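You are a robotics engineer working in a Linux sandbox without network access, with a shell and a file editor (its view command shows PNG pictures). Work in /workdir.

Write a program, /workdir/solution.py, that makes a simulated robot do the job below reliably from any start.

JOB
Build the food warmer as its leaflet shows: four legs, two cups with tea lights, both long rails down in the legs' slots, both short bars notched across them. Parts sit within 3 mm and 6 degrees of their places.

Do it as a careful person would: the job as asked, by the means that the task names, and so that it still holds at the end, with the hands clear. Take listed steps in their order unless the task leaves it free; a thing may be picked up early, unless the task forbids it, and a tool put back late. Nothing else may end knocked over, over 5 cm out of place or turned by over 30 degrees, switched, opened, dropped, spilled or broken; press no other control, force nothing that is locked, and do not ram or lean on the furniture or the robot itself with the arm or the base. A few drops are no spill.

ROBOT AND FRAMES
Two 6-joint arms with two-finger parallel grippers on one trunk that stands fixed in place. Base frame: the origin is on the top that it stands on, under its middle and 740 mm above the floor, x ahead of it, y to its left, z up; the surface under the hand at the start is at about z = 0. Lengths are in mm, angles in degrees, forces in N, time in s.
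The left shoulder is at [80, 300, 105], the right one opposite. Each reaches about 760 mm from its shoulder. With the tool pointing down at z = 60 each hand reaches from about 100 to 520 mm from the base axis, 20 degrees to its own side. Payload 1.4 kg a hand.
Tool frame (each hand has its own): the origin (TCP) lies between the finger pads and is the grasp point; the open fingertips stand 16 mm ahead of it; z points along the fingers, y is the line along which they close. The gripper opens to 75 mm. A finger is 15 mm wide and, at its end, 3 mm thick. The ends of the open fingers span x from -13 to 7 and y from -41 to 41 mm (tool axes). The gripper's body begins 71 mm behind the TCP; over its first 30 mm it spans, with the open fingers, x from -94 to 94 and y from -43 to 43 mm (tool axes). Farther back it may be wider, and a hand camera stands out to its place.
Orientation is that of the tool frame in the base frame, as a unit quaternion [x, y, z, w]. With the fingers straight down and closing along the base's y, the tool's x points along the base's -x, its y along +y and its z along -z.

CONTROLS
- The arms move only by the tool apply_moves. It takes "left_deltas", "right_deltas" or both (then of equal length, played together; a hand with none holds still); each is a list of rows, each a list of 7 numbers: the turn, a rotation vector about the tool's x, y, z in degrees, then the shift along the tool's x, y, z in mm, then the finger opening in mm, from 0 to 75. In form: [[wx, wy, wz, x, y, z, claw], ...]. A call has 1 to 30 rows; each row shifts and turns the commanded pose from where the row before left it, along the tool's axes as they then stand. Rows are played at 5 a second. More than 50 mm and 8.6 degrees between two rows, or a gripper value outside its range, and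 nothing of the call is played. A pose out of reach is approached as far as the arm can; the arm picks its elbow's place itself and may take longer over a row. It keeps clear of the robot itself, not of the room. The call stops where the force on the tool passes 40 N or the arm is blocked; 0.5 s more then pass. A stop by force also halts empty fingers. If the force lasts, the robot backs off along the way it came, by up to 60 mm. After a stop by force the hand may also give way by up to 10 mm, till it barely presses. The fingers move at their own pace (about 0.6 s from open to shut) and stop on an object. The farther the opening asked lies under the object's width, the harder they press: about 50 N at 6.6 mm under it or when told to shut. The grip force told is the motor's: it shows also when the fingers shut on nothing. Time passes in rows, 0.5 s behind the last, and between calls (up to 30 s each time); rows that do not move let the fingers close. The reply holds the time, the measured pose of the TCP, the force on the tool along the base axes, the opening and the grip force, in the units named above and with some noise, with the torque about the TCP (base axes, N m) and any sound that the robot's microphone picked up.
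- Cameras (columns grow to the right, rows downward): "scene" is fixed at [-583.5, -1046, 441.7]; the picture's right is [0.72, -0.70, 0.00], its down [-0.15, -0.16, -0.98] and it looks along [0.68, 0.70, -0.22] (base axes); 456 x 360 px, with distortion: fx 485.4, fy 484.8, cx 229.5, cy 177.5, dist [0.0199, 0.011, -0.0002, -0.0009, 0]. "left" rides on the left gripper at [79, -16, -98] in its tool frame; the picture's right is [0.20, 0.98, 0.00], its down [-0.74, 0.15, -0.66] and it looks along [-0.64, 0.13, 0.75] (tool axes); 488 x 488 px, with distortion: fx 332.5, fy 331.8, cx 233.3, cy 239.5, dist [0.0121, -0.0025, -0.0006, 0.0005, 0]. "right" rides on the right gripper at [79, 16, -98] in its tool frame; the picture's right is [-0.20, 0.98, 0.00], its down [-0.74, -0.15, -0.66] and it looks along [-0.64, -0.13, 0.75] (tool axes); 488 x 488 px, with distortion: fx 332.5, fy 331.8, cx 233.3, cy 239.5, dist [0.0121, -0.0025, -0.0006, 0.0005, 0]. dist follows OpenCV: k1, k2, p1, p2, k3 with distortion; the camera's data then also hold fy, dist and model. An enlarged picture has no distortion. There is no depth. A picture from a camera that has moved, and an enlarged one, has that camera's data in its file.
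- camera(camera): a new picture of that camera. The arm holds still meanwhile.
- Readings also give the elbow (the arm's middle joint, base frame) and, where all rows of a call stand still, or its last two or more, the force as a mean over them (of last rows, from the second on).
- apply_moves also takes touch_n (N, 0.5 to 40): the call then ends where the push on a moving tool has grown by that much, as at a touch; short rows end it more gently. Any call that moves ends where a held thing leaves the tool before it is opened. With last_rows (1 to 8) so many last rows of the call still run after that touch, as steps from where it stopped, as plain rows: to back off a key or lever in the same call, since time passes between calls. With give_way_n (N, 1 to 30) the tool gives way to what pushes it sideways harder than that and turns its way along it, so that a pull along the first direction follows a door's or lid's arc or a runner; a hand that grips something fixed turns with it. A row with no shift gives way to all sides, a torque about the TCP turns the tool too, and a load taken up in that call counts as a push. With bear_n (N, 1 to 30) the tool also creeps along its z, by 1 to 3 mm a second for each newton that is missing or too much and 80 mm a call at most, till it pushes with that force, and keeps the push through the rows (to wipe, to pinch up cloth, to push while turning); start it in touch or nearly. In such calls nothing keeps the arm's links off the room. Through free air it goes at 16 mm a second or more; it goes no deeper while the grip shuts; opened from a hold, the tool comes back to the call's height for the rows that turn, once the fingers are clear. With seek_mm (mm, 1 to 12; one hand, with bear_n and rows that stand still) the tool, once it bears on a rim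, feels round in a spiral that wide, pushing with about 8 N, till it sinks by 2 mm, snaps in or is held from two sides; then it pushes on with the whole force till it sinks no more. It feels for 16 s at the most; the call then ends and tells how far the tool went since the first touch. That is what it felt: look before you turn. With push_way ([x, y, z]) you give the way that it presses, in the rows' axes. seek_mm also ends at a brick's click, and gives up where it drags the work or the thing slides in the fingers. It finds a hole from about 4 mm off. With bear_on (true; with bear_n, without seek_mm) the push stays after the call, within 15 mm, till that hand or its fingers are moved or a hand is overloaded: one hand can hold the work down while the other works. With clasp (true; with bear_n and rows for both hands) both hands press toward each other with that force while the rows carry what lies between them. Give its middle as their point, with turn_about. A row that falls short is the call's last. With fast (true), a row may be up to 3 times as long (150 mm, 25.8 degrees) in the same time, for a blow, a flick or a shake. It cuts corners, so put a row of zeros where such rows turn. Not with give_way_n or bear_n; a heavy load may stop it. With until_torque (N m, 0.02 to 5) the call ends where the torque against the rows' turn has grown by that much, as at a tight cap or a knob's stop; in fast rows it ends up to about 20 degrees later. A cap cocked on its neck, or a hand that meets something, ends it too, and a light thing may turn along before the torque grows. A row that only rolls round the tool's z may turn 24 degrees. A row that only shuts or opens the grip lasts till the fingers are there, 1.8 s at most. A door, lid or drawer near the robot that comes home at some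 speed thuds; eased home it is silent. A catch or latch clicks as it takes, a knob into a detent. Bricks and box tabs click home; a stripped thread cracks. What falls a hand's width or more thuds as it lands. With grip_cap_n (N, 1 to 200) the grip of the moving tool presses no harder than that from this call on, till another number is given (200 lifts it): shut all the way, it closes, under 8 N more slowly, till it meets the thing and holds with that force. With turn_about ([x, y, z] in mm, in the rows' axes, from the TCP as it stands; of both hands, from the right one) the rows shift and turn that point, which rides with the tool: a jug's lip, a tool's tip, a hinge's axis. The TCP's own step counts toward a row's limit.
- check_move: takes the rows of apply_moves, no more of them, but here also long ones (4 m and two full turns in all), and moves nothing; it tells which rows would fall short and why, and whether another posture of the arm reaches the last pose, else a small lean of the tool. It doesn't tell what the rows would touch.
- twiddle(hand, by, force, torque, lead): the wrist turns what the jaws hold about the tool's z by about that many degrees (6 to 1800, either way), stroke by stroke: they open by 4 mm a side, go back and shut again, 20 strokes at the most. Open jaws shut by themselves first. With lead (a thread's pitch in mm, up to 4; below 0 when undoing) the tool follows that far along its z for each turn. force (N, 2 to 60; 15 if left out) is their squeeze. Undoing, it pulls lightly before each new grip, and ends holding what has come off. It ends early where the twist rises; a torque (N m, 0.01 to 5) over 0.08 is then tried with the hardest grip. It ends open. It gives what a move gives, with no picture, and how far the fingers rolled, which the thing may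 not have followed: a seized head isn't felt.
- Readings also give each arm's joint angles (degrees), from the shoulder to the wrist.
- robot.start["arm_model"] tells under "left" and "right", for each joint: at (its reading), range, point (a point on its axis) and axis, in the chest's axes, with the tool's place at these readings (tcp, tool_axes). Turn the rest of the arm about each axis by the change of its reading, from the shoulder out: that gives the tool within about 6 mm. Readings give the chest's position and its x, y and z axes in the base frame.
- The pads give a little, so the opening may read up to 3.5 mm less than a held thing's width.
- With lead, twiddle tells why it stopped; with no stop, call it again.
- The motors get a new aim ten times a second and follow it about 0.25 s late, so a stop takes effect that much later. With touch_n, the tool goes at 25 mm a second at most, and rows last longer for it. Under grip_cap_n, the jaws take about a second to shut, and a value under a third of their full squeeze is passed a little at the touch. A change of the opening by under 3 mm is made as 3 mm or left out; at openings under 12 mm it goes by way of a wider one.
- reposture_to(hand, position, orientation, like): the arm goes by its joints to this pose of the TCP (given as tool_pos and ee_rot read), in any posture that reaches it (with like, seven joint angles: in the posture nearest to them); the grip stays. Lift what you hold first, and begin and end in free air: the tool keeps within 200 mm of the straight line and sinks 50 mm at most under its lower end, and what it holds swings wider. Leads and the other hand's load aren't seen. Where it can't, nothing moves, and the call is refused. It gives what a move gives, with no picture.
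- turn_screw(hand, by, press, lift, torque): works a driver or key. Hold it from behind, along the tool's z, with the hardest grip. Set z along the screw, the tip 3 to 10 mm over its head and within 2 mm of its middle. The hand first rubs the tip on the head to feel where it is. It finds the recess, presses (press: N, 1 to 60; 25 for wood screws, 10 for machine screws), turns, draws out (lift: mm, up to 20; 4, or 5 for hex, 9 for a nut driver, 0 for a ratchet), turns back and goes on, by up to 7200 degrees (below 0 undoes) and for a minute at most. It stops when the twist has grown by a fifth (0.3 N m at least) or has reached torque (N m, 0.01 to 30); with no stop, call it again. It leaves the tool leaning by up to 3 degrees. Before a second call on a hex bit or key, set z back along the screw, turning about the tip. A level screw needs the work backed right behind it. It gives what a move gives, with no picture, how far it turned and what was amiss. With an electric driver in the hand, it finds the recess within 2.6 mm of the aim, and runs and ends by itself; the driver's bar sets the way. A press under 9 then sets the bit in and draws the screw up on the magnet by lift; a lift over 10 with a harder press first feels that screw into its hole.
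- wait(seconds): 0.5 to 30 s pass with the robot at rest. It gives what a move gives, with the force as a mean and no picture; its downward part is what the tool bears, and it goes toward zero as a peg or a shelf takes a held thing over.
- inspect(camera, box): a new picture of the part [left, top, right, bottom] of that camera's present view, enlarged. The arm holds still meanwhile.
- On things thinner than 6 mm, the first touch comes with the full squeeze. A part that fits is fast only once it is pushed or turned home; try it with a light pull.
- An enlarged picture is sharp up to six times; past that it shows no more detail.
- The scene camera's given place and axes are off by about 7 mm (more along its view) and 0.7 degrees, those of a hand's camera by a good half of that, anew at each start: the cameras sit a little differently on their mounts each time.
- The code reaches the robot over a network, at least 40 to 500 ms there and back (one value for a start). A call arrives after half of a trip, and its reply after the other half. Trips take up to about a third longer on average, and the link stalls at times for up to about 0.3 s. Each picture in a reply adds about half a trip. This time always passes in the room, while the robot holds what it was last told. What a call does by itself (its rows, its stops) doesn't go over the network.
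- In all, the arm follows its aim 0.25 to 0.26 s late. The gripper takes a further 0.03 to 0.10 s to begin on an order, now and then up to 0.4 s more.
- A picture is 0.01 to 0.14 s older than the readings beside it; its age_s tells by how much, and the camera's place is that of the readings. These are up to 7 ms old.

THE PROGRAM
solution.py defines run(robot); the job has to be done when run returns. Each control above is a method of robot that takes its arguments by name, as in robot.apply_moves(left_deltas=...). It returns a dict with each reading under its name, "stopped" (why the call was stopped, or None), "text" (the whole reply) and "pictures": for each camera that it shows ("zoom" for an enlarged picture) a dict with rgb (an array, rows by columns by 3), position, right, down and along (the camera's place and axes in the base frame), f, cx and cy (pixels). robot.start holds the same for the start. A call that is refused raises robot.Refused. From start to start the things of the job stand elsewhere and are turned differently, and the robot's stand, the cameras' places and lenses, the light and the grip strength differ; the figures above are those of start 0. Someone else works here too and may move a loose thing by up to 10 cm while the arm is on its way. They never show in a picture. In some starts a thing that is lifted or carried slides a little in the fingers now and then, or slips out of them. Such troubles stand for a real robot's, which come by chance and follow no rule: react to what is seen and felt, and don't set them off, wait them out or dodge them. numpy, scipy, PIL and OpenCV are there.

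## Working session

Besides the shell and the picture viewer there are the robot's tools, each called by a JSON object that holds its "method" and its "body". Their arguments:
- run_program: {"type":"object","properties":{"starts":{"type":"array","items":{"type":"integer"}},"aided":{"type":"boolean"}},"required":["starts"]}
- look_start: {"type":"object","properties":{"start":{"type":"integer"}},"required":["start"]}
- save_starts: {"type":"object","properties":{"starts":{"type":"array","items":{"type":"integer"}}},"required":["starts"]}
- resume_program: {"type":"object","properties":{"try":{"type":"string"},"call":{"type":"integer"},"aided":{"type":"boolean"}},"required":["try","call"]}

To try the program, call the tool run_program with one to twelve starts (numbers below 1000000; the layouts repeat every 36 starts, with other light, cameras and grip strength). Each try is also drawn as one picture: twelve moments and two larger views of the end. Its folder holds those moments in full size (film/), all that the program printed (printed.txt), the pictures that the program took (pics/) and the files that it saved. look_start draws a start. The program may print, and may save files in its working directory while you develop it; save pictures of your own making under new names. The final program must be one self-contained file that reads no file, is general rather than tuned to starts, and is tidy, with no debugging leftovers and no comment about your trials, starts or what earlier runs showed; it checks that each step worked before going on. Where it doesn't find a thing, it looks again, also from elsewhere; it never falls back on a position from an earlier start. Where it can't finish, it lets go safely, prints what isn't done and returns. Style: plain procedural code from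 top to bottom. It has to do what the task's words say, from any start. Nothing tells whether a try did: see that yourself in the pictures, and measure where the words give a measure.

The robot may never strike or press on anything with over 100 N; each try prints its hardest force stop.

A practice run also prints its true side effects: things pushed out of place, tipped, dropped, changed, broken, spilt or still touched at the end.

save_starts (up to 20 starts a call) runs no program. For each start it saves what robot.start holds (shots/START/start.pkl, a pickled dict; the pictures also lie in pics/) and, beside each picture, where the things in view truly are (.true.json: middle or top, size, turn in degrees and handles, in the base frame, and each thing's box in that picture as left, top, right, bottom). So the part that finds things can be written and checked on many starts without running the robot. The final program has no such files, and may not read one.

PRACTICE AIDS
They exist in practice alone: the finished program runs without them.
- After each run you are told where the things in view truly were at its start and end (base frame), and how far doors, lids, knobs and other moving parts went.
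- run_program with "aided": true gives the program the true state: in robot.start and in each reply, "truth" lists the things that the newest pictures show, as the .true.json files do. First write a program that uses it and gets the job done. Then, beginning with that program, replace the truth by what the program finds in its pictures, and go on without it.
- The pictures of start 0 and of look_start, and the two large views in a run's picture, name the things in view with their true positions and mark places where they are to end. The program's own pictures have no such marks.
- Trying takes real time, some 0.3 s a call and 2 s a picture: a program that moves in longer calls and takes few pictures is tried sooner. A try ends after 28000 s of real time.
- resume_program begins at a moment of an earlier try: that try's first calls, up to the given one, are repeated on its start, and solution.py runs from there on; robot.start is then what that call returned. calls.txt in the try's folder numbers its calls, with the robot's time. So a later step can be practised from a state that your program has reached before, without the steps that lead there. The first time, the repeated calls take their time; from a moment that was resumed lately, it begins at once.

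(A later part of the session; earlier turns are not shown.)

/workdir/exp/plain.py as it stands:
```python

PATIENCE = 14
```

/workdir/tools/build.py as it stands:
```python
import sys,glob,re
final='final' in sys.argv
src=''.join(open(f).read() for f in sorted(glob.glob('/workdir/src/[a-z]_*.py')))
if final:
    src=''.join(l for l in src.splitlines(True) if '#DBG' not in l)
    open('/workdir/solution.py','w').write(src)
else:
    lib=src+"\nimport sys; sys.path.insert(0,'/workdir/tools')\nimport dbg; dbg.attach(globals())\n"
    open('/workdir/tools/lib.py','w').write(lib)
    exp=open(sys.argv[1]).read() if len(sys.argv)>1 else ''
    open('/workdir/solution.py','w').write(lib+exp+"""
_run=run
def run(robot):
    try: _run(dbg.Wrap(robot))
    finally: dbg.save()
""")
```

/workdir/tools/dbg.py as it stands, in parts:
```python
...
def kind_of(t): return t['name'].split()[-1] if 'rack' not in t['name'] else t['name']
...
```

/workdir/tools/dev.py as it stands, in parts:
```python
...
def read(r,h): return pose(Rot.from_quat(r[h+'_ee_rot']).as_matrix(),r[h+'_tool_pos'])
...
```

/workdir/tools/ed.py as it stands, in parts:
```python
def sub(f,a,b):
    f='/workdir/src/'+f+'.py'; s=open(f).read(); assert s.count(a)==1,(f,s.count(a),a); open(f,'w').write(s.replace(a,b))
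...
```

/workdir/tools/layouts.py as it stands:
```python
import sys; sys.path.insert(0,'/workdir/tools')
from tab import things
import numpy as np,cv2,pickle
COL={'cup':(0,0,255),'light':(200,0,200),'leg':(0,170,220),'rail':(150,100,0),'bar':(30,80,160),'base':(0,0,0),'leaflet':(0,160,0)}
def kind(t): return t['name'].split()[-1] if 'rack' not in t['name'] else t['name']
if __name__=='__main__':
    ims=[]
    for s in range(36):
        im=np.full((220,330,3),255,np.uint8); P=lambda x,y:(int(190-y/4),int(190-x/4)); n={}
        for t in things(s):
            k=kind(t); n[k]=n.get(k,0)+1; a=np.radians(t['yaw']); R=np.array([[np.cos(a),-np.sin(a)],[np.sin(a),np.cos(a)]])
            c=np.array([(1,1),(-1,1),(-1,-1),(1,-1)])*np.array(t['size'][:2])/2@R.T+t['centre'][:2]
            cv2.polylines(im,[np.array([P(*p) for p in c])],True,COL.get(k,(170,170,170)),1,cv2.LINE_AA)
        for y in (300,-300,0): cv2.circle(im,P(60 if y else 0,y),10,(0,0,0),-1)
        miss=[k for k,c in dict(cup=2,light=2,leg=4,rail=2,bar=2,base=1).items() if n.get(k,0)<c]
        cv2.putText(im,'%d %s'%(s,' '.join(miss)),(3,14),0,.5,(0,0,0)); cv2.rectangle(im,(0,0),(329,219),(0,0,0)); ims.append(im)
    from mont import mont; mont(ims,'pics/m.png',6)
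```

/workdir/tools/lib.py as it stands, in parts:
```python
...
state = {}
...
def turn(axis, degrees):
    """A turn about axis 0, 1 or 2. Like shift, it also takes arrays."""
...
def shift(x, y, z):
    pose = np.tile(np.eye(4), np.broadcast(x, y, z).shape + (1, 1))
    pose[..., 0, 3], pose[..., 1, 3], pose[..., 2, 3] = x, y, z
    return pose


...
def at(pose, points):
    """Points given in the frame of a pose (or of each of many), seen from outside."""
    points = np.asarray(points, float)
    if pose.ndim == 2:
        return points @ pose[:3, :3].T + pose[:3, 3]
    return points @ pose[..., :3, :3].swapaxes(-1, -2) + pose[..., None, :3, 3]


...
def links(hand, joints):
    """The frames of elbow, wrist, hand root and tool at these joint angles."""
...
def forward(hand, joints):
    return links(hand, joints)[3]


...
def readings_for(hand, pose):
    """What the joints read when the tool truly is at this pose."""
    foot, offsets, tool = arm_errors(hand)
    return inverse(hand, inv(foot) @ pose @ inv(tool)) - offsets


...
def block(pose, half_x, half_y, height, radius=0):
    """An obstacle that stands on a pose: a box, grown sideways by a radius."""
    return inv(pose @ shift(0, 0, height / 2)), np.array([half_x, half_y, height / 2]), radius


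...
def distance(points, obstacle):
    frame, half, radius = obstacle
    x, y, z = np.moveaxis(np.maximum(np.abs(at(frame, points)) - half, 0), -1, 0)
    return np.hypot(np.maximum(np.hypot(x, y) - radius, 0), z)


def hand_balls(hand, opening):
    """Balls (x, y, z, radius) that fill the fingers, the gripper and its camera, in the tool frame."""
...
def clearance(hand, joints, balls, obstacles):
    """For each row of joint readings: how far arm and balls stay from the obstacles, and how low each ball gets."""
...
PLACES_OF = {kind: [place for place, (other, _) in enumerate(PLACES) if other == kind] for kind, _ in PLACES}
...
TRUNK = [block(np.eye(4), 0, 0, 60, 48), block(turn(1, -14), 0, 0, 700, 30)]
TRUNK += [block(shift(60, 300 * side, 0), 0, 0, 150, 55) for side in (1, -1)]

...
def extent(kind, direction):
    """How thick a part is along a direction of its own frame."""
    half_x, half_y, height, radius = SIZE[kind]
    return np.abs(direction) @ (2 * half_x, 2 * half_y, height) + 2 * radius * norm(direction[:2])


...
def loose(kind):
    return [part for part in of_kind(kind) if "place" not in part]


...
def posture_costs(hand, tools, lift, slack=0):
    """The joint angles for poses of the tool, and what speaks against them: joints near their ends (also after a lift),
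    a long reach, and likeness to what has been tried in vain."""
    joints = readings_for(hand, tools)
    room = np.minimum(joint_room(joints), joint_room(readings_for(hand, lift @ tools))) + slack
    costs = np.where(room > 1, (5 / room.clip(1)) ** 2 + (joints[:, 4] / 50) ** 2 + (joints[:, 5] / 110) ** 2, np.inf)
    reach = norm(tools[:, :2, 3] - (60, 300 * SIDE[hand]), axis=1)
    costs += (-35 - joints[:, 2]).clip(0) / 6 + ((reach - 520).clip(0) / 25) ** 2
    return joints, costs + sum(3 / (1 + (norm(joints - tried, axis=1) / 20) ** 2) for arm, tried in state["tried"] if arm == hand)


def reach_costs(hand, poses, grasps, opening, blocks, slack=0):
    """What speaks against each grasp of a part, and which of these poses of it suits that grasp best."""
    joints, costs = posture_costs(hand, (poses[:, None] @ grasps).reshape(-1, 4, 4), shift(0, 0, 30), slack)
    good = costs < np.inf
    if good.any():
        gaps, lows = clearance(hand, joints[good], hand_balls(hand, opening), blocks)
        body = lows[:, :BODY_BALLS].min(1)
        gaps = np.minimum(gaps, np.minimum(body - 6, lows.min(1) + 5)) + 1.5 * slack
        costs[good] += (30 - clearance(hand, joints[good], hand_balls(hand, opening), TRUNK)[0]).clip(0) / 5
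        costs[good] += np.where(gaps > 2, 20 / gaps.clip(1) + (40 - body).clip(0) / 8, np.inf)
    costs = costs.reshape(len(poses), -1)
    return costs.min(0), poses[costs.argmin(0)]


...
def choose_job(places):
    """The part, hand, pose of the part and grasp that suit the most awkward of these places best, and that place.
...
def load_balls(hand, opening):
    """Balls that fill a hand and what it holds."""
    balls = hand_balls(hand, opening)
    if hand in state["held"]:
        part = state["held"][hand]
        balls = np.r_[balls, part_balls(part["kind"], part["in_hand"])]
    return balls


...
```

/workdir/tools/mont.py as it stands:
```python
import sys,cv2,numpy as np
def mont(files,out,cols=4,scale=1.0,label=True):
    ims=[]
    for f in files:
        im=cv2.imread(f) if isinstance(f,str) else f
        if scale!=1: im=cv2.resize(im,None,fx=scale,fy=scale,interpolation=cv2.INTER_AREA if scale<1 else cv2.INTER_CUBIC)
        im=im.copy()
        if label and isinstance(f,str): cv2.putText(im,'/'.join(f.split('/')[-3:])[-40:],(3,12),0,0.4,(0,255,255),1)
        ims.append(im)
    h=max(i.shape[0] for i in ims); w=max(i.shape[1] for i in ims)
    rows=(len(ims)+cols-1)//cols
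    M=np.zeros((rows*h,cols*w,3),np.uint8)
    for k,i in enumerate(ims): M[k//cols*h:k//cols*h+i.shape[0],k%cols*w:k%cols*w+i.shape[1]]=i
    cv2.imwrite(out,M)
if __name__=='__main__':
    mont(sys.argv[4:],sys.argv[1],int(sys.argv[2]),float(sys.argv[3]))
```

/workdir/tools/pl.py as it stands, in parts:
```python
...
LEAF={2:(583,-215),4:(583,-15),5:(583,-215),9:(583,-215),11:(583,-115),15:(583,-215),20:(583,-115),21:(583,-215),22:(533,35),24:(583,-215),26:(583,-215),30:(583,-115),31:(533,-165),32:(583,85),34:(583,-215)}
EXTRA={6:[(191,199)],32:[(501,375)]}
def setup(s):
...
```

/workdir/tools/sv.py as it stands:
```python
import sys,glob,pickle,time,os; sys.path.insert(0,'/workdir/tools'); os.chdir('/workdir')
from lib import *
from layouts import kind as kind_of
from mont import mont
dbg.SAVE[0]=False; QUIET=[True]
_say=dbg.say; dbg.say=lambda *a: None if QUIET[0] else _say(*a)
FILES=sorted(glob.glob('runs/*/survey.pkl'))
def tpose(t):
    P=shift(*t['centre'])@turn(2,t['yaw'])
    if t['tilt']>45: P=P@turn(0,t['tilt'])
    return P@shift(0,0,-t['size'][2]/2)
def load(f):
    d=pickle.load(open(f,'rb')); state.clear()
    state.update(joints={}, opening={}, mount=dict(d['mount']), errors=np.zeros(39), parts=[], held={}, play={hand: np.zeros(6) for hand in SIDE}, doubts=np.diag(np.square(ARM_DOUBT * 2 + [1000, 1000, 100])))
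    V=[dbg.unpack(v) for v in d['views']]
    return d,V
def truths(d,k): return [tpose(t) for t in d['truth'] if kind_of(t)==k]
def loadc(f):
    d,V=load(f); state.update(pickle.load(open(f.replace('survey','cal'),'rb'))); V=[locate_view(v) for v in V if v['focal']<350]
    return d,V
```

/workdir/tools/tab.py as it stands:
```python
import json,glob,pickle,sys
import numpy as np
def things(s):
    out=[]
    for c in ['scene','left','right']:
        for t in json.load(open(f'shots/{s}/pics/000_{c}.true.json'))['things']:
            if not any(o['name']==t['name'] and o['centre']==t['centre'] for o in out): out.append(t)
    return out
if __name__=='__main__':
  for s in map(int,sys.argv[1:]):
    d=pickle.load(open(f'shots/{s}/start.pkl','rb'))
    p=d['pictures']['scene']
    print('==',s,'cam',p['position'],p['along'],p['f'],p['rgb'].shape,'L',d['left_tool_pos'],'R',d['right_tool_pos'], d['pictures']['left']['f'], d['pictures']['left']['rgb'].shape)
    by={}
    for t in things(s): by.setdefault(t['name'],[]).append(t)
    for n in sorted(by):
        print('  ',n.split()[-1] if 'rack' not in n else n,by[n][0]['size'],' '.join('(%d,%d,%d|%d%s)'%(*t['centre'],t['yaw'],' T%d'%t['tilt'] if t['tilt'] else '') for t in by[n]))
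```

```bash
cd /workdir && python tools/build.py exp/plain.py && cat tools/mapfit.py && cat > tools/t30.py <<'E'
from mapfit import *
np.set_printoptions(precision=0,suppress=True,linewidth=170)
def pts(q,op):
    B=hand_balls('left',op); return at(forward('left',q),B[:,:3]), B[:,3]
def rep(name,q,op):
    P,S=pts(np.array(q,float),op)
    r=norm(P[:,:2]-(60,300),axis=1)-S
    loc=at(inv(shift(60,300,0)@turn(2,q[0])),P)
    i=np.argmin(np.where(P[:,2]<170,r,999))
    # distance to upper arm segment
    a=np.array([20,0,105.]); b=at(inv(shift(60,300,0)@turn(2,q[0])),links('left',np.array(q,float))[0][:3,3]); t=np.clip((loc-a)@(b-a)/264**2,0,1); d=norm(loc-a-t[:,None]*(b-a),axis=1)-S
    print(name,np.array(q),'rad',r[i].round(),'at',loc[i],'ball',i,'upper',d.min().round(),t[d.argmin()].round(2),'trunk',[min(distance(P,bk)-S).round() for bk in TRUNK[:3]])
for q in ([89,-33,49,66,11,-44],[93,-33,47,68,-12,64],[84,-30,45,74,14,-96],[19,-31,52,67,3,-41],[-52,-23,51,41,-1,4]): rep('run',q,67)
for w,why,ok,qb,c in D:
    if w=='foot' and why and 'body' in why: rep('map',qb,c)
E
cd tools && python t30.py | head -50; cd ..; sed -n 236,262p runs/026_start20/dbg.txt | cut -c1-220
```

```text
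import sys; sys.path.insert(0,'/workdir/tools')
from sv import *
import re, collections
M=pickle.load(open('runs/025_start0/map.pkl','rb')); state.update(errors=np.zeros(39))
C=collections.Counter(); D=[]
for what,Q,claw,t in M:
    m=re.search(r'\(row (\d+): ([^;]*); short by (\S+) mm',t)
    C[what,m[2] if m else t[:30]]+=1
    if not m: D.append((what,None,Q[5:],None,claw))
    elif int(m[1])>6:
        r=int(m[1])-1; s=float(m[3])
        # boundary between row r-1 and r
        f=np.clip(1-s/7,-1,1); qb=Q[r-1]+f*(Q[r]-Q[r-1])
        D.append((what,m[2],Q[5:r-1],qb,claw))
if __name__=='__main__':
  for k,v in sorted(C.items()): print(k,v)
  def gaps(q,op):
    h='left'; B=hand_balls(h,op); P=at(forward(h,q),B[:,:3]); A,S=arm_balls(h,q); pts=np.r_[P,A]; sz=np.r_[B[:,3],S]; out={}
    o='right'; qo=parked(o)
    bl=dict(trunk=[block(np.eye(4),0,0,60,48)],mast=[block(turn(1,-14),0,0,700,30)],own=[block(shift(60,300,0),0,0,150,42)],ofoot=[block(shift(60,-300,0),0,0,150,60)],
      oarm=[block(shift(*point-(0,0,40)),0,0,80,45) for point in arm_balls(o,qo)[0]])
    for k,b in bl.items():
        d=np.min([distance(pts,x)-sz for x in b],0)
        if k=='own': d[len(B):len(B)+2]=99
        out[k]=(d.min(),d.argmin() if d.argmin()<len(B) else len(B)-1-d.argmin(),pts[d.argmin()])
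    return out
  for w in ('trunk','foot','mast','other'):
    R=[]
    for what,why,ok,qb,claw in D:
        if what==w and why and 'meet' in why:
            g=gaps(qb,claw); k=min(g,key=lambda k:g[k][0]); R.append((k,*g[k]))
    for k in set(r[0] for r in R):
        x=[r[1] for r in R if r[0]==k]; print(w,k,len(x),np.percentile(x,[0,10,25,50,75,90,100]))
    if w=='trunk':
        for r in sorted(R,key=lambda r:-r[1])[:120:4]: print('   ',r[0],round(r[1]),r[2],r[3].round())
run [ 89 -33  49  66  11 -44] rad 86.0 at [ 67. -90. 160.] ball 36 upper 70.0 0.0 trunk [np.float64(335.0), np.float64(354.0), np.float64(32.0)]
run [ 93 -33  47  68 -12  64] rad 86.0 at [ 98.  -8. 128.] ball 132 upper 70.0 0.0 trunk [np.float64(319.0), np.float64(318.0), np.float64(31.0)]
run [ 84 -30  45  74  14 -96] rad 89.0 at [100.  15. 137.] ball 127 upper 75.0 0.0 trunk [np.float64(352.0), np.float64(361.0), np.float64(34.0)]
run [ 19 -31  52  67   3 -41] rad 71.0 at [ 81.  14. 108.] ball 131 upper 51.0 0.0 trunk [np.float64(216.0), np.float64(231.0), np.float64(16.0)]
run [-52 -23  51  41  -1   4] rad 60.0 at [ 85.  -8. 119.] ball 36 upper 41.0 0.0 trunk [np.float64(133.0), np.float64(161.0), np.float64(5.0)]
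map [-34. -27.  60.  31.   2.  11.] rad 52.0 at [77. 11. 85.] ball 36 upper 36.0 0.0 trunk [np.float64(195.0), np.float64(220.0), np.float64(-3.0)]
map [  48.  -29.   61.   57.   -0. -105.] rad 86.0 at [91. 32. 88.] ball 4 upper 68.0 0.0 trunk [np.float64(333.0), np.float64(357.0), np.float64(31.0)]
map [ 61. -17.  57.  62. -33. -37.] rad 74.0 at [ 69. -50.  82.] ball 131 upper 62.0 0.0 trunk [np.float64(299.0), np.float64(319.0), np.float64(19.0)]
map [ 44. -46.  45.  76.  -8. -30.] rad 70.0 at [ 79. -18. 158.] ball 131 upper 67.0 0.0 trunk [np.float64(244.0), np.float64(239.0), np.float64(16.0)]
map [-19. -34.  53.  63. -10.  67.] rad 88.0 at [ 98.   9. 121.] ball 25 upper 70.0 0.0 trunk [np.float64(208.0), np.float64(230.0), np.float64(33.0)]
map [-51. -23.  45.  76.   6. -61.] rad 82.0 at [ 91. -12. 150.] ball 29 upper 72.0 0.0 trunk [np.float64(135.0), np.float64(113.0), np.float64(27.0)]
map [-64. -35.  55.  70.  20. -46.] rad 60.0 at [ 65.  25. 128.] ball 29 upper 46.0 0.0 trunk [np.float64(161.0), np.float64(175.0), np.float64(5.0)]
map [-13. -12.  57.  61.  19.  49.] rad 83.0 at [83. 40. 93.] ball 25 upper 66.0 0.0 trunk [np.float64(252.0), np.float64(275.0), np.float64(28.0)]
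map [-90. -42.  46.  59. -29.  27.] rad 24.0 at [ 49.  13. 162.] ball 36 upper 35.0 0.09 trunk [np.float64(74.0), np.float64(63.0), np.float64(-14.0)]
map [ 82. -35.  61.  55. -17. -70.] rad 100.0 at [103. -41. 104.] ball 24 upper 82.0 0.0 trunk [np.float64(353.0), np.float64(375.0), np.float64(45.0)]
map [ 48. -35.  64.  31.  22. -13.] rad 52.0 at [ 75. -22.  69.] ball 36 upper 43.0 0.0 trunk [np.float64(290.0), np.float64(313.0), np.float64(-3.0)]
map [ 98. -52.  46.  81. -14.  92.] rad 44.0 at [ 55.  -3. 155.] ball 130 upper 45.0 0.0 trunk [np.float64(310.0), np.float64(309.0), np.float64(-8.0)]
map [-13. -28.  46.  59.  18.  16.] rad 125.0 at [134.  10. 141.] ball 25 upper 41.0 0.18 trunk [np.float64(291.0), np.float64(303.0), np.float64(-1.0)]
map [-48. -32.  47.  74.  -1. -34.] rad 67.0 at [ 77.  16. 132.] ball 131 upper 50.0 0.0 trunk [np.float64(141.0), np.float64(162.0), np.float64(12.0)]
map [ -9. -35.  41.  82. -10.  38.] rad 69.0 at [ 80. -12. 163.] ball 132 upper 53.0 0.35 trunk [np.float64(255.0), np.float64(269.0), np.float64(16.0)]
map [45. -8. 49. 50. -3. 20.] rad 57.0 at [ 78.  27. 123.] ball 36 upper 40.0 0.03 trunk [np.float64(318.0), np.float64(338.0), np.float64(2.0)]
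map [-38. -16.  53.  41. -20.  22.] rad 58.0 at [ 83.  14. 100.] ball 36 upper 39.0 0.0 trunk [np.float64(141.0), np.float64(164.0), np.float64(3.0)]
map [-66. -18.  49.  81.  34.  62.] rad 69.0 at [ 75.  29. 112.] ball 124 upper 50.0 0.0 trunk [np.float64(179.0), np.float64(176.0), np.float64(14.0)]
map [117. -27.  51.  71.   4. -34.] rad 63.0 at [ 37. -81. 170.] ball 36 upper 56.0 0.0 trunk [np.float64(315.0), np.float64(328.0), np.float64(13.0)]
map [ 92. -36.  48.  74.   5. -33.] rad 63.0 at [ 69.  30. 134.] ball 131 upper 49.0 0.0 trunk [np.float64(306.0), np.float64(318.0), np.float64(8.0)]
map [  1. -22.  57.  53.  -3. -16.] rad 42.0 at [ 41. -54. 129.] ball 36 upper 35.0 0.05 trunk [np.float64(204.0), np.float64(223.0), np.float64(-13.0)]
map [-38. -33.  52.  66.  -9. -45.] rad 82.0 at [ 89. -21. 133.] ball 29 upper 68.0 0.0 trunk [np.float64(147.0), np.float64(139.0), np.float64(27.0)]
map [ 89. -17.  42.  68.   0.  47.] rad 105.0 at [116.  -4. 120.] ball 132 upper 86.0 0.0 trunk [np.float64(333.0), np.float64(328.0), np.float64(46.0)]
map [ 19.  -7.  45.  66. -10.  30.] rad 52.0 at [ 66.  42. 161.] ball 36 upper 41.0 0.19 trunk [np.float64(310.0), np.float64(329.0), np.float64(-1.0)]
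map [ -9. -41.  52.  67. -14.  78.] rad 85.0 at [ 95.  11. 137.] ball 25 upper 72.0 0.0 trunk [np.float64(221.0), np.float64(243.0), np.float64(30.0)]
map [-104.  -49.   59.   61.   35.   99.] rad 82.0 at [ 89.  25. 117.] ball 0 upper 64.0 0.0 trunk [np.float64(105.0), np.float64(119.0), np.float64(27.0)]
map [-56. -27.  45.  59.   7.  17.] rad 128.0 at [138.  -8. 142.] ball 25 upper 39.0 0.16 trunk [np.float64(157.0), np.float64(173.0), np.float64(-5.0)]
map [-39.  -9.  40.  82.   7.  40.] rad 78.0 at [71. 36. 80.] ball 48 upper 63.0 0.0 trunk [np.float64(182.0), np.float64(207.0), np.float64(23.0)]
map [ -15.   -9.   43.   86.   24. -102.] rad 89.0 at [86. 28. 53.] ball 47 upper 74.0 0.0 trunk [np.float64(192.0), np.float64(220.0), np.float64(34.0)]
map [ 48.  -7.  39.  82.   3. -46.] rad 77.0 at [ 78. -12.  74.] ball 47 upper 64.0 0.0 trunk [np.float64(321.0), np.float64(337.0), np.float64(22.0)]
map [100. -31.  55.  56. -15.  48.] rad 66.0 at [ 61.  69. 124.] ball 36 upper 56.0 0.0 trunk [np.float64(281.0), np.float64(292.0), np.float64(11.0)]
map [-66. -33.  43.  82.  -1.  74.] rad 73.0 at [ 79.  29. 153.] ball 132 upper 65.0 0.0 trunk [np.float64(141.0), np.float64(151.0), np.float64(18.0)]
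map [  6. -21.  55.  65. -28. -40.] rad 84.0 at [ 82. -47. 116.] ball 29 upper 68.0 0.0 trunk [np.float64(206.0), np.float64(209.0), np.float64(29.0)]
map [-13. -34.  57.  54.   9.  30.] rad 40.0 at [ 31.  58. 141.] ball 36 upper 39.0 0.09 trunk [np.float64(253.0), np.float64(280.0), np.float64(-15.0)]
map [119. -40.  61.  53. -35.  72.] rad 90.0 at [96. 65. 79.] ball 36 upper 77.0 0.0 trunk [np.float64(282.0), np.float64(298.0), np.float64(35.0)]
map [  44.  -41.   63.   57.   37. -103.] rad 86.0 at [116.  22. 167.] ball 31 upper 77.0 0.0 trunk [np.float64(347.0), np.float64(358.0), np.float64(33.0)]
map [ 26. -15.  48.  75.  -6. -66.] rad 87.0 at [ 91. -35. 135.] ball 29 upper 74.0 0.02 trunk [np.float64(273.0), np.float64(293.0), np.float64(32.0)]
map [-60. -19.  57.  48.   1. -64.] rad 119.0 at [127. -23.  79.] ball 29 upper 103.0 0.0 trunk [np.float64(72.0), np.float64(77.0), np.float64(64.0)]
map [ 16. -33.  55.  60.   1.  53.] rad 83.0 at [ 53.  95. 152.] ball 36 upper 68.0 0.0 trunk [np.float64(308.0), np.float64(334.0), np.float64(28.0)]
map [-55. -21.  46.  72.  -3. -88.] rad 109.0 at [119.   3. 138.] ball 14 upper 95.0 0.0 trunk [np.float64(105.0), np.float64(67.0), np.float64(54.0)]
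map [ 18. -13.  45.  81. -20. -98.] rad 80.0 at [ 91.  -7. 117.] ball 121 upper 61.0 0.0 trunk [np.float64(245.0), np.float64(271.0), np.float64(25.0)]
map [ 73. -19.  58.  44.   3.  73.] rad 130.0 at [135.  36.  74.] ball 25 upper 115.0 0.0 trunk [np.float64(384.0), np.float64(397.0), np.float64(75.0)]
map [-66. -13.  48.  64.   8. -89.] rad 124.0 at [134. -13. 105.] ball 24 upper 104.0 0.0 trunk [np.float64(47.0), np.float64(41.0), np.float64(69.0)]
map [-18. -18.  40.  85.  13.  35.] rad 61.0 at [ 68.  16. 139.] ball 120 upper 46.0 0.0 trunk [np.float64(235.0), np.float64(260.0), np.float64(6.0)]
map [ 74.  -8.  45.  68.  -4. -56.] rad 111.0 at [119. -24. 118.] ball 29 upper 92.0 0.0 trunk [np.float64(367.0), np.float64(387.0), np.float64(56.0)]
[ 91  303s] fit 182 cup share 0.34 off [  1.42  -2.84  -2.69  -7.45 -12.25   0.11] sd [2.48 2.73 2.82 2.61 3.25 0.1 ]
[ 91  303s] candidate cup 20 0.83 [305.54 495.96  50.16] 0.00 cup(306,496) e[ 26. -65.  40.] y0 t0
[ 91  303s] PARTS cup(59,449) e[-6.  3. -1.] y0 t0 light(194,201) e[-4.  2. -4.] y0 t0 light(166,458) e[-6.  4. -3.] y0 t0 leg(283,413) e[-6.  5. -2.] y1 t1 leg(348,410) e[-5.  6. -2.] y-1 t1 leg(352,472) e[-5.  4. -1.] 
[ 91  303s] jobs cup [('left', 0, np.float64(4.4)), ('left', 1, np.float64(4.4))]
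[ 91  303s] travel left gap 30 0 1 2 [ 84.39 -34.08  44.45  69.4    9.81 -49.37]
[ 94  308s] fit 183 cup share 0.82 off [ 0.96 -0.18  2.64 -0.08 -1.02  0.  ] sd [0.5  0.2  0.59 0.59 0.5  0.1 ]
[ 95  309s] fit 184 cup share 0.86 off [-0.64  0.12  1.21 -0.07 -0.07 -0.  ] sd [0.06 0.02 0.07 0.07 0.06 0.1 ]
[ 95  309s] sight 0.86 cup(59,449) e[-6.  3.  3.] y0 t1
[ 96  310s] TROUBLE the left arm did not get through: stopped in row 8 (left hand): the force on the tool passed its limit at 40 N (the readings are from after the stop) (hand on the robot's body); the commanded pose is 
[ 96  310s] CK 96 placed 0 held []
[ 96  310s] travel left gap 30 3 1 0 [  60.  -12.  -18.   76.  -36. -108.]
[ 99  313s] jobs cup [('left', 0, np.float64(4.4)), ('left', 1, np.float64(4.4))]
[ 99  313s] travel left gap 30 0 1 2 [ 95.44 -33.25  43.08  72.01 -12.52  65.29]
[102  317s] fit 185 cup share 0.72 off [ 1.21 -0.15 -1.02 -0.5  -0.24  0.  ] sd [0.57 0.23 0.67 0.65 0.52 0.1 ]
[103  319s] fit 186 cup share 0.83 off [-0.68  0.26  1.09  0.34  0.07 -0.  ] sd [0.06 0.02 0.07 0.07 0.06 0.1 ]
[103  319s] sight 0.83 cup(59,449) e[-6.  3.  3.] y0 t1
[104  320s] TROUBLE the left arm did not get through: it fell short
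[104  320s] CK 104 placed 0 held []
[104  320s] travel left gap 30 3 1 0 [  60.  -12.  -18.   76.  -36. -108.]
[107  323s] jobs cup [('left', 0, np.float64(5.2)), ('left', 1, np.float64(5.3))]
[107  323s] travel left gap 30 0 1 0 [ 81.71 -28.17  40.7   77.32  13.39 -98.22]
[109  327s] fit 187 cup share 0.70 off [ 2.35  1.94 -1.21  0.41 -0.45 -0.01] sd [0.55 0.22 0.67 0.64 0.52 0.1 ]
[110  328s] fit 188 cup share 0.82 off [-0.79  0.07  1.17 -0.15  0.1   0.  ] sd [0.06 0.02 0.07 0.07 0.06 0.1 ]
[110  328s] sight 0.82 cup(58,447) e[-7.  1.  3.] y0 t1
[111  329s] TROUBLE the left arm did not get through: it fell short
[111  329s] CK 111 placed 0 held []
[111  329s] travel left gap 30 0 1 0 [  60.  -12.  -18.   76.  -36. -108.]Traceback (most recent call last):
  File "/workdir/tools/t30.py", line 15, in <module>
    if w=='foot' and why and 'body' in why: rep('map',qb,c)
                                            ~~~^^^^^^^^^^^^
  File "/workdir/tools/t30.py", line 12, in rep
    print(name,np.array(q),'rad',r[i].round(),'at',loc[i],'ball',i,'upper',d.min().round(),t[d.argmin()].round(2),'trunk',[min(distance(P,bk)-S).round() for bk in TRUNK[:3]])
    ~~~~~^^^^^^^^^^^^^^^^^^^^^^^^^^^^^^^^^^^^^^^^^^^^^^^^^^^^^^^^^^^^^^^^^^^^^^^^^^^^^^^^^^^^^^^^^^^^^^^^^^^^^^^^^^^^^^^^^^^^^^^^^^^^^^^^^^^^^^^^^^^^^^^^^^^^^^^^^^^^^^^^^^^^^
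BrokenPipeError: [Errno 32] Broken pipe
```

```bash
cd /workdir && cat > tools/t31.py <<'E'
from mapfit import *
np.set_printoptions(precision=0,suppress=True,linewidth=170)
def pts(q,op):
    B=hand_balls('left',op); return at(inv(shift(60,300,0)@turn(2,q[0]))@forward('left',q),B[:,:3]), B[:,3]
def tr(q,op):
    B=hand_balls('left',op); P=at(forward('left',q),B[:,:3]); return min((distance(P,b)-B[:,3]).min() for b in TRUNK[:2])
Bd=[pts(qb,c) for w,why,ok,qb,c in D if w=='foot' and why and 'body' in why and tr(qb,c)>90]
Ok=[pts(q,c) for w,why,ok,qb,c in D if w=='foot' for q in ok[:-1] if tr(q,c)>90]
print(len(Bd),len(Ok))
def arr(L): return np.array([b[0] for b in L]),np.array([b[1] for b in L])
Bd,Ok=arr(Bd),arr(Ok); R=[]
for r,h,off,cam in itertools.product((45,55,65,75,85),(120,150,180),(0,20),(0,15,30)):
    bl=block(shift(off,0,0),0,0,h,r)
    def g(P,S):
        d=distance(P,bl)-S; d[:,33:37]+=cam; return d.min(1)
    b,o=g(*Bd),g(*Ok)
    R.append(((b>4).mean()+2*(o<2).mean(),r,h,off,cam,np.percentile(b,[10,25,50,75,90,97]),(b<4).mean().round(2),(o<2).mean().round(3)))
for x in sorted(R,key=lambda x:x[0])[:14]: print(x[1:5],x[5],x[6],x[7])
for x in R:
    if x[1:5] in ((55,150,0,0),(75,150,0,0),(85,150,0,0),(85,150,0,30),(75,150,0,15)): print('*',x[1:5],x[5],x[6],x[7])
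E
cd tools && python t31.py
```

```text
96 1630
(85, 180, 0, 30) [-12.  -8.  -3.   4.  12.  31.] 0.65 0.044
(65, 180, 20, 30) [-12.  -7.  -2.   4.  13.  32.] 0.62 0.04
(75, 180, 20, 30) [-12. -12. -10.   4.   5.  22.] 0.71 0.09
(65, 180, 20, 15) [-12. -11.  -6.   0.   9.  32.] 0.84 0.08
(85, 180, 0, 15) [-12. -11.  -6.  -1.   8.  31.] 0.86 0.094
(65, 150, 20, 15) [-11.  -9.  -4.   4.  17.  32.] 0.75 0.047
(85, 150, 0, 15) [-11. -10.  -5.   3.  16.  31.] 0.77 0.058
(75, 150, 20, 30) [-12. -11.  -8.   4.  16.  29.] 0.7 0.074
(85, 150, 0, 30) [-11.  -7.  -1.   5.  24.  32.] 0.6 0.034
(75, 150, 20, 15) [-12. -11. -10.  -5.  11.  22.] 0.84 0.107
(85, 120, 20, 30) [-12. -12.  -8.  -0.  13.  37.] 0.79 0.112
(75, 120, 20, 15) [-12. -10.  -6.   3.  21.  37.] 0.76 0.071
(75, 120, 20, 30) [-12.  -9.  -4.   6.  23.  39.] 0.68 0.055
(65, 150, 20, 30) [-11.  -6.  -0.   6.  24.  32.] 0.58 0.029
* (55, 150, 0, 0) [-6.  4. 19. 29. 35. 57.] 0.25 0.01
* (75, 150, 0, 0) [-19.  -9.   0.  10.  19.  37.] 0.56 0.064
* (75, 150, 0, 15) [-9. -5.  4. 12. 26. 41.] 0.5 0.023
* (85, 150, 0, 0) [-26. -12.  -6.   1.  13.  27.] 0.82 0.109
* (85, 150, 0, 30) [-11.  -7.  -1.   5.  24.  32.] 0.6 0.034
```

```bash
cd /workdir && ls runs/026_start20/film | head -20; python -c "
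from PIL import Image
im=Image.open('start0/pics/000_scene.png'); print(im.size)"
```

```text
00_0s.png
01_41s.png
02_82s.png
03_129s.png
04_232s.png
05_327s.png
06_450s.png
07_618s.png
08_867s.png
09_1018s.png
10_1195s.png
11_1379s.png
(456, 360)
```

```bash
cd /workdir && cat tools/ed.py | head -30; cd tools && (time python pl.py > /tmp/pl_a.txt) 2>&1 | grep real; cat /tmp/pl_a.txt
```

```text
def sub(f,a,b):
    f='/workdir/src/'+f+'.py'; s=open(f).read(); assert s.count(a)==1,(f,s.count(a),a); open(f,'w').write(s.replace(a,b))
def func(f,name,new):
    import re
    f='/workdir/src/'+f+'.py'; s=open(f).read()
    m=re.search(r'^def %s\(.*?(?=^\S|\Z)'%name,s,re.S|re.M); assert m,(f,name)
    tail='\n\n\n' if m.end()<len(s) else '\n'
    open(f,'w').write(s[:m.start()]+(new.strip('\n')+tail if new.strip() else '')+s[m.end():])
real	1m3.532s
0 far346 vp[6, 6] cuR5 cuL5 liR6 liL6 leL5 leL3 leL3 leL3 raL4 raR4 baR4 baL3 2s
1 far339 vp[6, 6] cuL5 cuR5 liL7 liL6 leL11 leL5 leL3 leL3 raL3 raR6 baL5 baR4 1s
2 far412 vp[6, 6] cuL5 cuL5 liL6 liL6 leL4 leL3 leL3 leL3 raL5 raL5 baL3 baR3 2s
3 far383 vp[6, 6] cuL5 cuL5 liR6 liL6 leL4 leL3 leL3 leL3 raR4 raR3 baL3 baR4 2s
4 far373 vp[0, 6] cuL5 cuL6 liL6 liL6 leL4 leL4 leL4 leL3 raL11 raL6 baL3 baL4 1s
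5 far333 vp[6, 6] cuL5 cuL5 liL6 liL6 leL4 leL3 leL3 leL3 raL3 raR3 baL3 baL4 1s
6 far313 vp[6, 6] cuR5 cuL5 liR6 liL6 leL4 leL3 leL3 leL3 raR3 raR-19 baL3 baR4 5s
7 far311 vp[6, 6] cuL5 cuR5 liR6 liL6 leL5 leL3 leL3 leL3 raR4 raR4 baL3 baR4 2s
8 far389 vp[6, 6] cuL5 cuL5 liL6 liL7 leL5 leL3 leL3 leL2 raL3 raR5 baL3 baR3 2s
9 far320 vp[6, 6] cuL5 cuL5 liL6 liL6 leL4 leL4 leL3 leL3 raR3 raL4 baL4 baL6 2s
10 far351 vp[6, 6] cuL6 cuL6 liR6 liL6 leL4 leL4 leL3 leL3 raL6 raR4 baR4 baL6 2s
11 far395 vp[6, 6] cuL5 cuL5 liL6 liL6 leL4 leL4 leL3 leL2 raL3 raL3 baL6 baL6 1s
12 far340 vp[6, 6] cuL5 cuR6 liL6 liL6 leL4 leL3 leL3 leL2 raR3 raR5 baL4 baL6 2s
13 far334 vp[6, 6] cuR5 cup:NONE liL6 liL6 leL6 leL3 leL3 leL3 raR4 raL6 baR5 baR4 2s
14 far300 vp[6, 6] cuR5 cup:NONE liR6 liL6 leL4 leL3 leL3 leL3 raR5 raR-21 baL3 baR4 3s
15 far387 vp[6, 6] cuL5 cuL5 liL6 liL6 leL4 leL3 leL3 leL3 raR5 raR3 baL3 baL10 2s
16 far365 vp[6, 6] cuL5 cuL5 liL6 liL6 leL4 leL3 leL3 leL3 raR3 raR4 baR4 baR4 2s
17 far321 vp[6, 6] cuL5 cup:NONE liL7 liL6 leL12 leL5 leL3 leL3 raR10 raR3 baR9 baR4 1s
18 far365 vp[6, 6] cuL5 cuL6 liL6 liL6 leL6 leL4 leL3 leL2 raR7 raR4 baL4 baR5 1s
19 far329 vp[6, 6] cuL5 cuL10 liL6 liL6 leL4 leL3 leL3 leL2 raR5 raR4 baL4 baR4 2s
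20 far318 vp[6, 6] cuL5 cup:NONE liL6 liL6 leL4 leL4 leL2 leL3 raL5 raL5 baL9 baL4 1s
21 far371 vp[6, 6] cuL5 cup:NONE liL6 liL6 leL4 leL4 leL4 leL5 raL4 raR4 baL3 baR3 1s
22 far410 vp[6, 6] cuL5 cuL8 liL6 liL6 leL4 leL3 leL3 leL3 raL4 raL5 baL4 baL4 1s
23 far366 vp[6, 6] cuL5 cuL5 liR6 liL6 leL4 leL3 leL3 leL2 raL3 raR5 baR4 baR4 2s
24 far408 vp[6, 6] cuL5 cuL8 liL6 liL6 leL4 leL4 leL3 leL3 raL3 raL5 baL10 baL4 1s
25 far345 vp[6, 6] cuL5 cuL5 liR6 liL6 leL5 leL3 leL3 leL2 raL3 raR5 baR5 baR4 2s
26 far508 vp[6, 6] cuL6 cuL5 liL7 liL6 leL15 leL7 leL3 leL3 raL4 raL17 baL15 baL6 7s
27 far344 vp[6, 6] cuL5 cuL5 liL6 liL6 leL5 leL4 leL3 leL2 raL3 raR8 baL6 baR5 1s
28 far393 vp[6, 6] cuL5 cup:NONE liL6 light:NONE leL5 leL3 leL3 leL3 raR5 raR5 baR6 baL-22 1s
29 far377 vp[6, 6] cuR5 cuL5 liL6 liL6 leL5 leL3 leL3 leL3 raL4 raR4 baR5 baR4 1s
30 far344 vp[6, 6] cuL5 cuL5 liL6 liL6 leL4 leL4 leL2 leL3 raL3 raL3 baL5 baL6 1s
31 far419 vp[6, 6] cuL5 cuL5 liL6 liL6 leL4 leL3 leL3 leL3 raL3 raL13 baL4 baL4 1s
32 far329 vp[6, 6] cuL5 cuL5 liL6 liL6 leL4 leL4 leL4 leL3 raL4 raL9 baL4 baL4 1s
33 far322 vp[6, 6] cuL5 cuL7 liL6 liL6 leL4 leL3 leL3 leL2 raL6 raR5 baL4 baR4 2s
34 far328 vp[6, 6] cuL5 cuL5 liL6 liL12 leL4 leL3 leL3 leL3 raL3 raR3 baL3 baL7 1s
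35 far384 vp[6, 6] cuL5 cup:NONE liL6 liL6 leL4 leL4 leL3 leL3 raR6 raR6 baR4 baL4 1s
```

```bash
cd /workdir && for s in 13 14 17 20 21; do d=$(ls -d runs/02[2-6]_start$s | tail -1); echo $s $(grep -h "PARTS" $d/dbg.txt | grep -o "cup([-0-9,]*)" | sort -u | tr '\n' ' '); done; cd tools; python - <<'E'
from sv import *
from tab import things
for s in (13,14,17,20,21,28,35): print(s,[(kind_of(t),np.round(t['centre'][:2]).tolist()) for t in things(s) if kind_of(t) in ('cup','light')])
E
```

```text
13 cup(119,-164) cup(119,-165) cup(157,211) cup(278,-86) cup(58,-148)
14 cup(167,193) cup(502,52)
17 cup(202,-120) cup(230,263) cup(441,47) cup(520,44)
20 cup(275,566) cup(288,555) cup(344,274) cup(345,275) cup(424,266) cup(425,266) cup(59,449)
21 cup(164,439) cup(247,122) cup(321,152) cup(410,424)
13 [('light', [72.0, 148.0]), ('cup', [64.0, -143.0]), ('light', [502.0, 124.0])]
14 [('cup', [168.0, 193.0]), ('light', [248.0, 223.0]), ('light', [150.0, 67.0])]
17 [('light', [563.0, 214.0]), ('cup', [180.0, -117.0]), ('light', [191.0, 44.0])]
20 [('light', [198.0, 199.0]), ('cup', [280.0, 561.0]), ('light', [172.0, 454.0])]
21 [('cup', [415.0, 417.0]), ('light', [373.0, 346.0]), ('light', [224.0, 300.0])]
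28 [('cup', [521.0, 89.0]), ('light', [207.0, -91.0])]
35 [('light', [274.0, 160.0]), ('cup', [438.0, 369.0]), ('light', [174.0, 194.0])]
```

```bash
cd /workdir/tools && python - <<'E'
from ed import *
sub('g_plan','block(shift(60, 300 * side, 0), 0, 0, 150, 55)','block(shift(60, 300 * side, 0), 0, 0, 160, 78)')
sub('g_plan','((reach - 520).clip(0) / 25) ** 2','((reach - 520).clip(0) / 18) ** 2')
s=open('pl.py').read().replace("EXTRA={6:","EXTRA={13:[(157,211)],14:[(502,52)],17:[(441,47)],20:[(59,449)],21:[(164,439)],6:"); open('pl.py','w').write(s)
E
cd .. && python tools/build.py exp/plain.py && cd tools && python pl.py > /tmp/pl_b.txt; diff <(sed 's/ [0-9]*s$//' /tmp/pl_a.txt) <(sed 's/ [0-9]*s$//' /tmp/pl_b.txt) | grep '^>'
```

```text
> 0 far346 vp[6, 6] cuL5 cuL5 liR6 liL6 leL5 leL3 leL3 leL3 raL4 raR4 baR4 baL3
> 1 far339 vp[6, 6] cuL5 cuR5 liL7 liL6 leL14 leL5 leL3 leL3 raL4 raR6 baL5 baR4
> 2 far412 vp[2, 6] cuL5 cuL5 liL6 liL7 leL5 leL3 leL3 leL3 raL5 raL5 baR3 baL3
> 3 far383 vp[6, 6] cuL5 cuL5 liR6 liL6 leL4 leL3 leL3 leL3 raR4 raR3 baL3 baR7
> 4 far373 vp[0, 6] cuL5 cuL7 liL6 liL6 leL5 leL4 leL4 leL3 raL12 raL6 baL4 baL6
> 6 far313 vp[6, 6] cuR5 cuL8 liR6 liL6 leL4 leL3 leL3 leL3 raR3 raR-19 baL3 baR4
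> 8 far389 vp[6, 6] cuL5 cuL5 liL6 liL12 leL5 leL3 leL3 leL2 raL3 raR5 baL3 baR3
> 9 far320 vp[6, 6] cuL5 cuL5 liL6 liL7 leL4 leL4 leL4 leL3 raR3 raL4 baL4 baL4
> 10 far351 vp[6, 6] cuL6 cuL6 liR6 liL6 leL4 leL4 leL3 leL3 raR7 raR4 baR4 baL12
> 12 far340 vp[6, 6] cuL6 cuR6 liL6 liL6 leL4 leL3 leL3 leL2 raR3 raR5 baL5 baL13
> 13 far334 vp[6, 6] cuR5 cuR8 liL6 liL6 leL6 leL3 leL3 leL3 raR4 raL6 baR5 baR4
> 14 far300 vp[6, 6] cuL5 cuL6 liR6 liL6 leL4 leL3 leL3 leL3 raR5 raR-21 baR4 baL5
> 15 far387 vp[6, 6] cuL5 cuL6 liL7 liL7 leL4 leL3 leL3 leL3 raR5 raR6 baL3 baR-47
> 17 far321 vp[6, 6] cup:NONE cup:NONE liL7 liL6 leL16 leL5 leL3 leL3 raR11 raR3 baL10 baR4
> 18 far365 vp[6, 6] cuL5 cuL6 liL6 liL6 leL7 leL4 leL3 leL2 raR7 raR4 baL5 baR5
> 19 far329 vp[6, 6] cuL5 cup:NONE liR6 liL6 leL4 leL3 leL3 leL2 raR5 raR4 baL4 baR4
> 20 far378 vp[6, 6] cuL5 cuL6 liL6 liL6 leL4 leL4 leL2 leL3 raL5 raL5 baL9 baL4
> 21 far371 vp[6, 6] cuL5 cuL5 liL6 liL6 leL4 leL4 leL4 leL5 raL4 raR4 baL3 baR4
> 22 far410 vp[6, 6] cuL5 cup:NONE liL6 liL7 leL4 leL3 leL3 leL3 raL4 raL5 baL4 baL4
> 23 far366 vp[6, 6] cuL5 cuL8 liR6 liL6 leL4 leL3 leL3 leL2 raR5 raL6 baR4 baR4
> 24 far408 vp[6, 6] cuL5 cup:NONE liL6 liL6 leL4 leL4 leL3 leL3 raL3 raL6 baL10 baL4
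> 25 far345 vp[6, 6] cuL5 cuL8 liL6 liL6 leL5 leL3 leL3 leL2 raL3 raR5 baR5 baR4
> 26 far508 vp[6, 6] cuL6 cuL8 liL7 liL7 leL22 leL8 leL3 leL3 raL4 raR-19 baL16 baL6
> 27 far344 vp[6, 6] cuL5 cuL5 liL7 liL7 leL5 leL4 leL3 leL2 raL3 raR9 baL8 baR5
> 28 far393 vp[6, 6] cuL5 cup:NONE liL6 light:NONE leL5 leL3 leL3 leL3 raR5 raR5 baR6 baL-32
> 29 far377 vp[6, 6] cuR5 cuL5 liL6 liL7 leL5 leL3 leL3 leL3 raL4 raR4 baR5 baR4
> 30 far344 vp[6, 6] cuL5 cuL5 liL6 liL6 leL4 leL4 leL3 leL3 raL3 raL3 baL5 baL6
> 31 far419 vp[6, 6] cuL5 cuL5 liL6 liL6 leL4 leL3 leL3 leL3 raL4 raR7 baL4 baL4
> 32 far329 vp[6, 6] cuL6 cuL5 liL6 liL6 leL4 leL4 leL4 leL3 raL4 raL10 baL4 baL4
> 33 far322 vp[6, 6] cuL5 cuL9 liL7 liL8 leL4 leL3 leL3 leL2 raL7 raR5 baL4 baR4
> 34 far328 vp[6, 6] cuL5 cuL5 liL6 light:NONE leL4 leL3 leL3 leL3 raL3 raR3 baL3 baL7
> 35 far384 vp[6, 6] cuL5 cup:NONE liL6 liL6 leL4 leL4 leL3 leL3 raR6 raR6 baR4 baL5
```

```bash
cd /workdir && cat tools/fs.py; (time python tools/fs.py 0 026_start1 026_start4 026_start8 026_start9 026_start15 026_start16) 2>&1 | tail -30 | cut -c1-250
```

```text
from sv import *
def lsv(f):
    d=pickle.load(open(f,'rb')); state.clear(); state.update(d['state']); state.setdefault('racks',[]); state.setdefault('given_mount',state['mount'])
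    V=[locate_view(dbg.unpack(v)) for v in d['views']]; return d,V
if __name__=='__main__':
  strays=sys.argv[1]=='1'
  for r in sys.argv[2:]:
    d,V=lsv(f'runs/{r}/surveyed.pkl'); dbg.TRUTH[:]=d['truth']; state['parts']=[]; t=time.time(); out=[]
    for kind in GATES: find(kind,V,strays)
    bad=[]
    for p in state['parts']:
        T=[t_ for t_ in d['truth'] if dbg.kind_of(t_)==p['kind']]; m=middle(p['kind'],p['pose'])
        e=min([norm(m-t_['centre']) for t_ in T] or [99])
        if e>12 or tilt_of(p['pose'])>6: bad.append(dbg.off(p['kind'],p['pose']))
    print(r,len(state['parts']),'%.0fs'%(time.time()-t),bad,flush=True)
026_start1 12 46s []
026_start4 12 38s ['cup(477,471) e[ 16. -21.  -2.] y0 t0', 'cup(559,543) e[ 19. -19.  -1.] y0 t0', 'light(235,517) e[ 19. -11.  -3.] y0 t0', 'light(45,494) e[16. -3. -2.] y0 t0', 'leg(343,531) e[ 22. -13.  -3.] y0 t0', 'leg(407,527) e[ 22. -18.  -1.]
026_start8 12 43s ['cup(383,392) e[13. -4. -0.] y0 t0']
026_start9 12 39s ['rail(495,40) e[  2. -16.   3.] y-1 t0']
026_start15 12 44s ['cup(552,109) e[  6. -10.  -3.] y0 t0']
026_start16 12 37s []

real	4m9.706s
user	3m54.244s
sys	0m9.386s
```

```bash
cd /workdir/tools && python - <<'E'
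from ed import *
sub('g_plan','block(shift(60, 300 * side, 0), 0, 0, 160, 78)','block(shift(60, 300 * side, 0), 0, 0, 160, 55)')
sub('g_plan','''        gaps, lows = clearance(hand, joints[good], hand_balls(hand, opening), blocks)
''','''        balls = hand_balls(hand, opening)
        gaps, lows = clearance(hand, joints[good], balls, blocks)
''')
sub('g_plan','''        costs[good] += (30 - clearance(hand, joints[good], hand_balls(hand, opening), TRUNK)[0]).clip(0) / 5
''','''        costs[good] += (45 - clearance(hand, joints[good], np.c_[balls[:, :3], balls[:, 3].clip(max=10)], TRUNK)[0]).clip(0) / 3
''')
E
cd .. && python tools/build.py exp/plain.py && cd tools && python pl.py > /tmp/pl_b.txt; cat /tmp/pl_b.txt | grep -E "NONE|-[0-9]|[0-9][0-9] .*[a-z][LR][0-9][0-9]"; cat > t32.py <<'E'
from pl import *
np.set_printoptions(precision=0,suppress=True,linewidth=170)
for s,k in ((20,'cup'),(22,'cup'),(17,'cup'),(19,'cup'),(24,'cup'),(34,'light'),(15,'bar')):
    setup(s); dbg.say=lambda *a:None
    for p in loose(k):
        if norm(p['pose'][:2,3]-(60,300))<230:
            for o in state['parts']:
                if o is not p and o['kind']==k: o['kind']='x'
            state['parts']=[o for o in state['parts'] if o['kind']!='x']
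            job=choose_job(PLACES_OF[k]); part,h,P,g,pl=job
            q=readings_for(h,P@g); B=hand_balls(h,extent(k,g[:3,1])+20); pts=at(P@g,B[:,:3]); d=distance(pts,TRUNK[2])-B[:,3]
            print(s,k,p['pose'][:2,3],h,q,pl,'plate',np.delete(d,range(33,37)).min().round(),'cam',d[33:37].min().round()); break
E
python t32.py
```

```text
1 far339 vp[6, 6] cuL5 cuR5 liL7 liL6 leL14 leL5 leL3 leL3 raL3 raR6 baL5 baR4 1s
4 far373 vp[0, 6] cuL5 cuL7 liL6 liL6 leL4 leL4 leL4 leL3 raL11 raL6 baL4 baL5 1s
6 far313 vp[6, 6] cuR5 cuL6 liR6 liL6 leL4 leL3 leL3 leL3 raR3 raR-19 baL3 baR4 5s
10 far351 vp[6, 6] cuL6 cuL6 liR6 liL6 leL4 leL4 leL3 leL3 raR7 raR4 baR4 baL11 2s
11 far395 vp[6, 6] cuL5 cuL5 liL6 liL6 leL4 leL4 leL3 leL2 raL3 raL3 baL6 baL11 1s
12 far340 vp[6, 6] cuL5 cuR6 liL6 liL6 leL4 leL3 leL3 leL2 raR3 raR5 baL5 baR11 2s
14 far300 vp[6, 6] cuL5 cuL5 liR6 liL6 leL4 leL3 leL3 leL3 raR5 raR-21 baR4 baL4 3s
15 far387 vp[6, 6] cuL5 cuL5 liL6 liL6 leL4 leL3 leL3 leL3 raR5 raR3 baL3 baL11 1s
17 far321 vp[6, 6] cup:NONE cup:NONE liL7 liL6 leL16 leL5 leL3 leL3 raR11 raR3 baL10 baR4 10s
19 far329 vp[6, 6] cuL5 cuL17 liL6 liL6 leL4 leL3 leL3 leL2 raR5 raR4 baL4 baR4 1s
22 far410 vp[6, 6] cuL5 cuL13 liL6 liL6 leL4 leL3 leL3 leL3 raL4 raL5 baL4 baL4 1s
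24 far408 vp[6, 6] cuL5 cuL12 liL6 liL6 leL4 leL4 leL3 leL3 raL3 raL6 baL10 baL4 1s
26 far508 vp[6, 6] cuL6 cuL6 liL7 liL6 leL22 leL8 leL3 leL3 raL4 raR-19 baL15 baL6 24s
28 far393 vp[6, 6] cuL5 cup:NONE liL6 light:NONE leL5 leL3 leL3 leL3 raR5 raR5 baR6 baR-24 1s
31 far419 vp[6, 6] cuL5 cuL5 liL6 liL6 leL4 leL3 leL3 leL3 raL3 raL18 baL4 baL4 8s
32 far329 vp[6, 6] cuL6 cuL5 liL6 liL6 leL4 leL4 leL4 leL3 raL4 raL10 baL4 baL4 1s
34 far328 vp[6, 6] cuL5 cuL5 liL6 liL19 leL4 leL3 leL3 leL3 raL3 raR3 baL3 baL7 1s
35 far384 vp[6, 6] cuL5 cup:NONE liL6 liL6 leL4 leL4 leL3 leL3 raR6 raR6 baR4 baL5 1s
20 cup [ 59. 449.] left [ 90. -29.  58.  51.  10. -44.] 0 plate 45.0 cam 40.0
22 cup [172. 313.] left [ 19. -26.  58.  58.   0. -34.] 1 plate 21.0 cam 17.0
19 cup [159. 297.] left [ 18. -23.  57.  61.  -4. -32.] 0 plate 11.0 cam 13.0
24 cup [168. 328.] left [ 30.  -1.  46.  65.  -6. -15.] 1 plate 32.0 cam 12.0
34 light [156. 297.] left [ 18. -24.  56.  63.  -4. -31.] 2 plate 11.0 cam 10.0
15 bar [180. 138.] left [-54.  -6.  42.  48.  -0.   0.] 11 plate 137.0 cam 31.0
```

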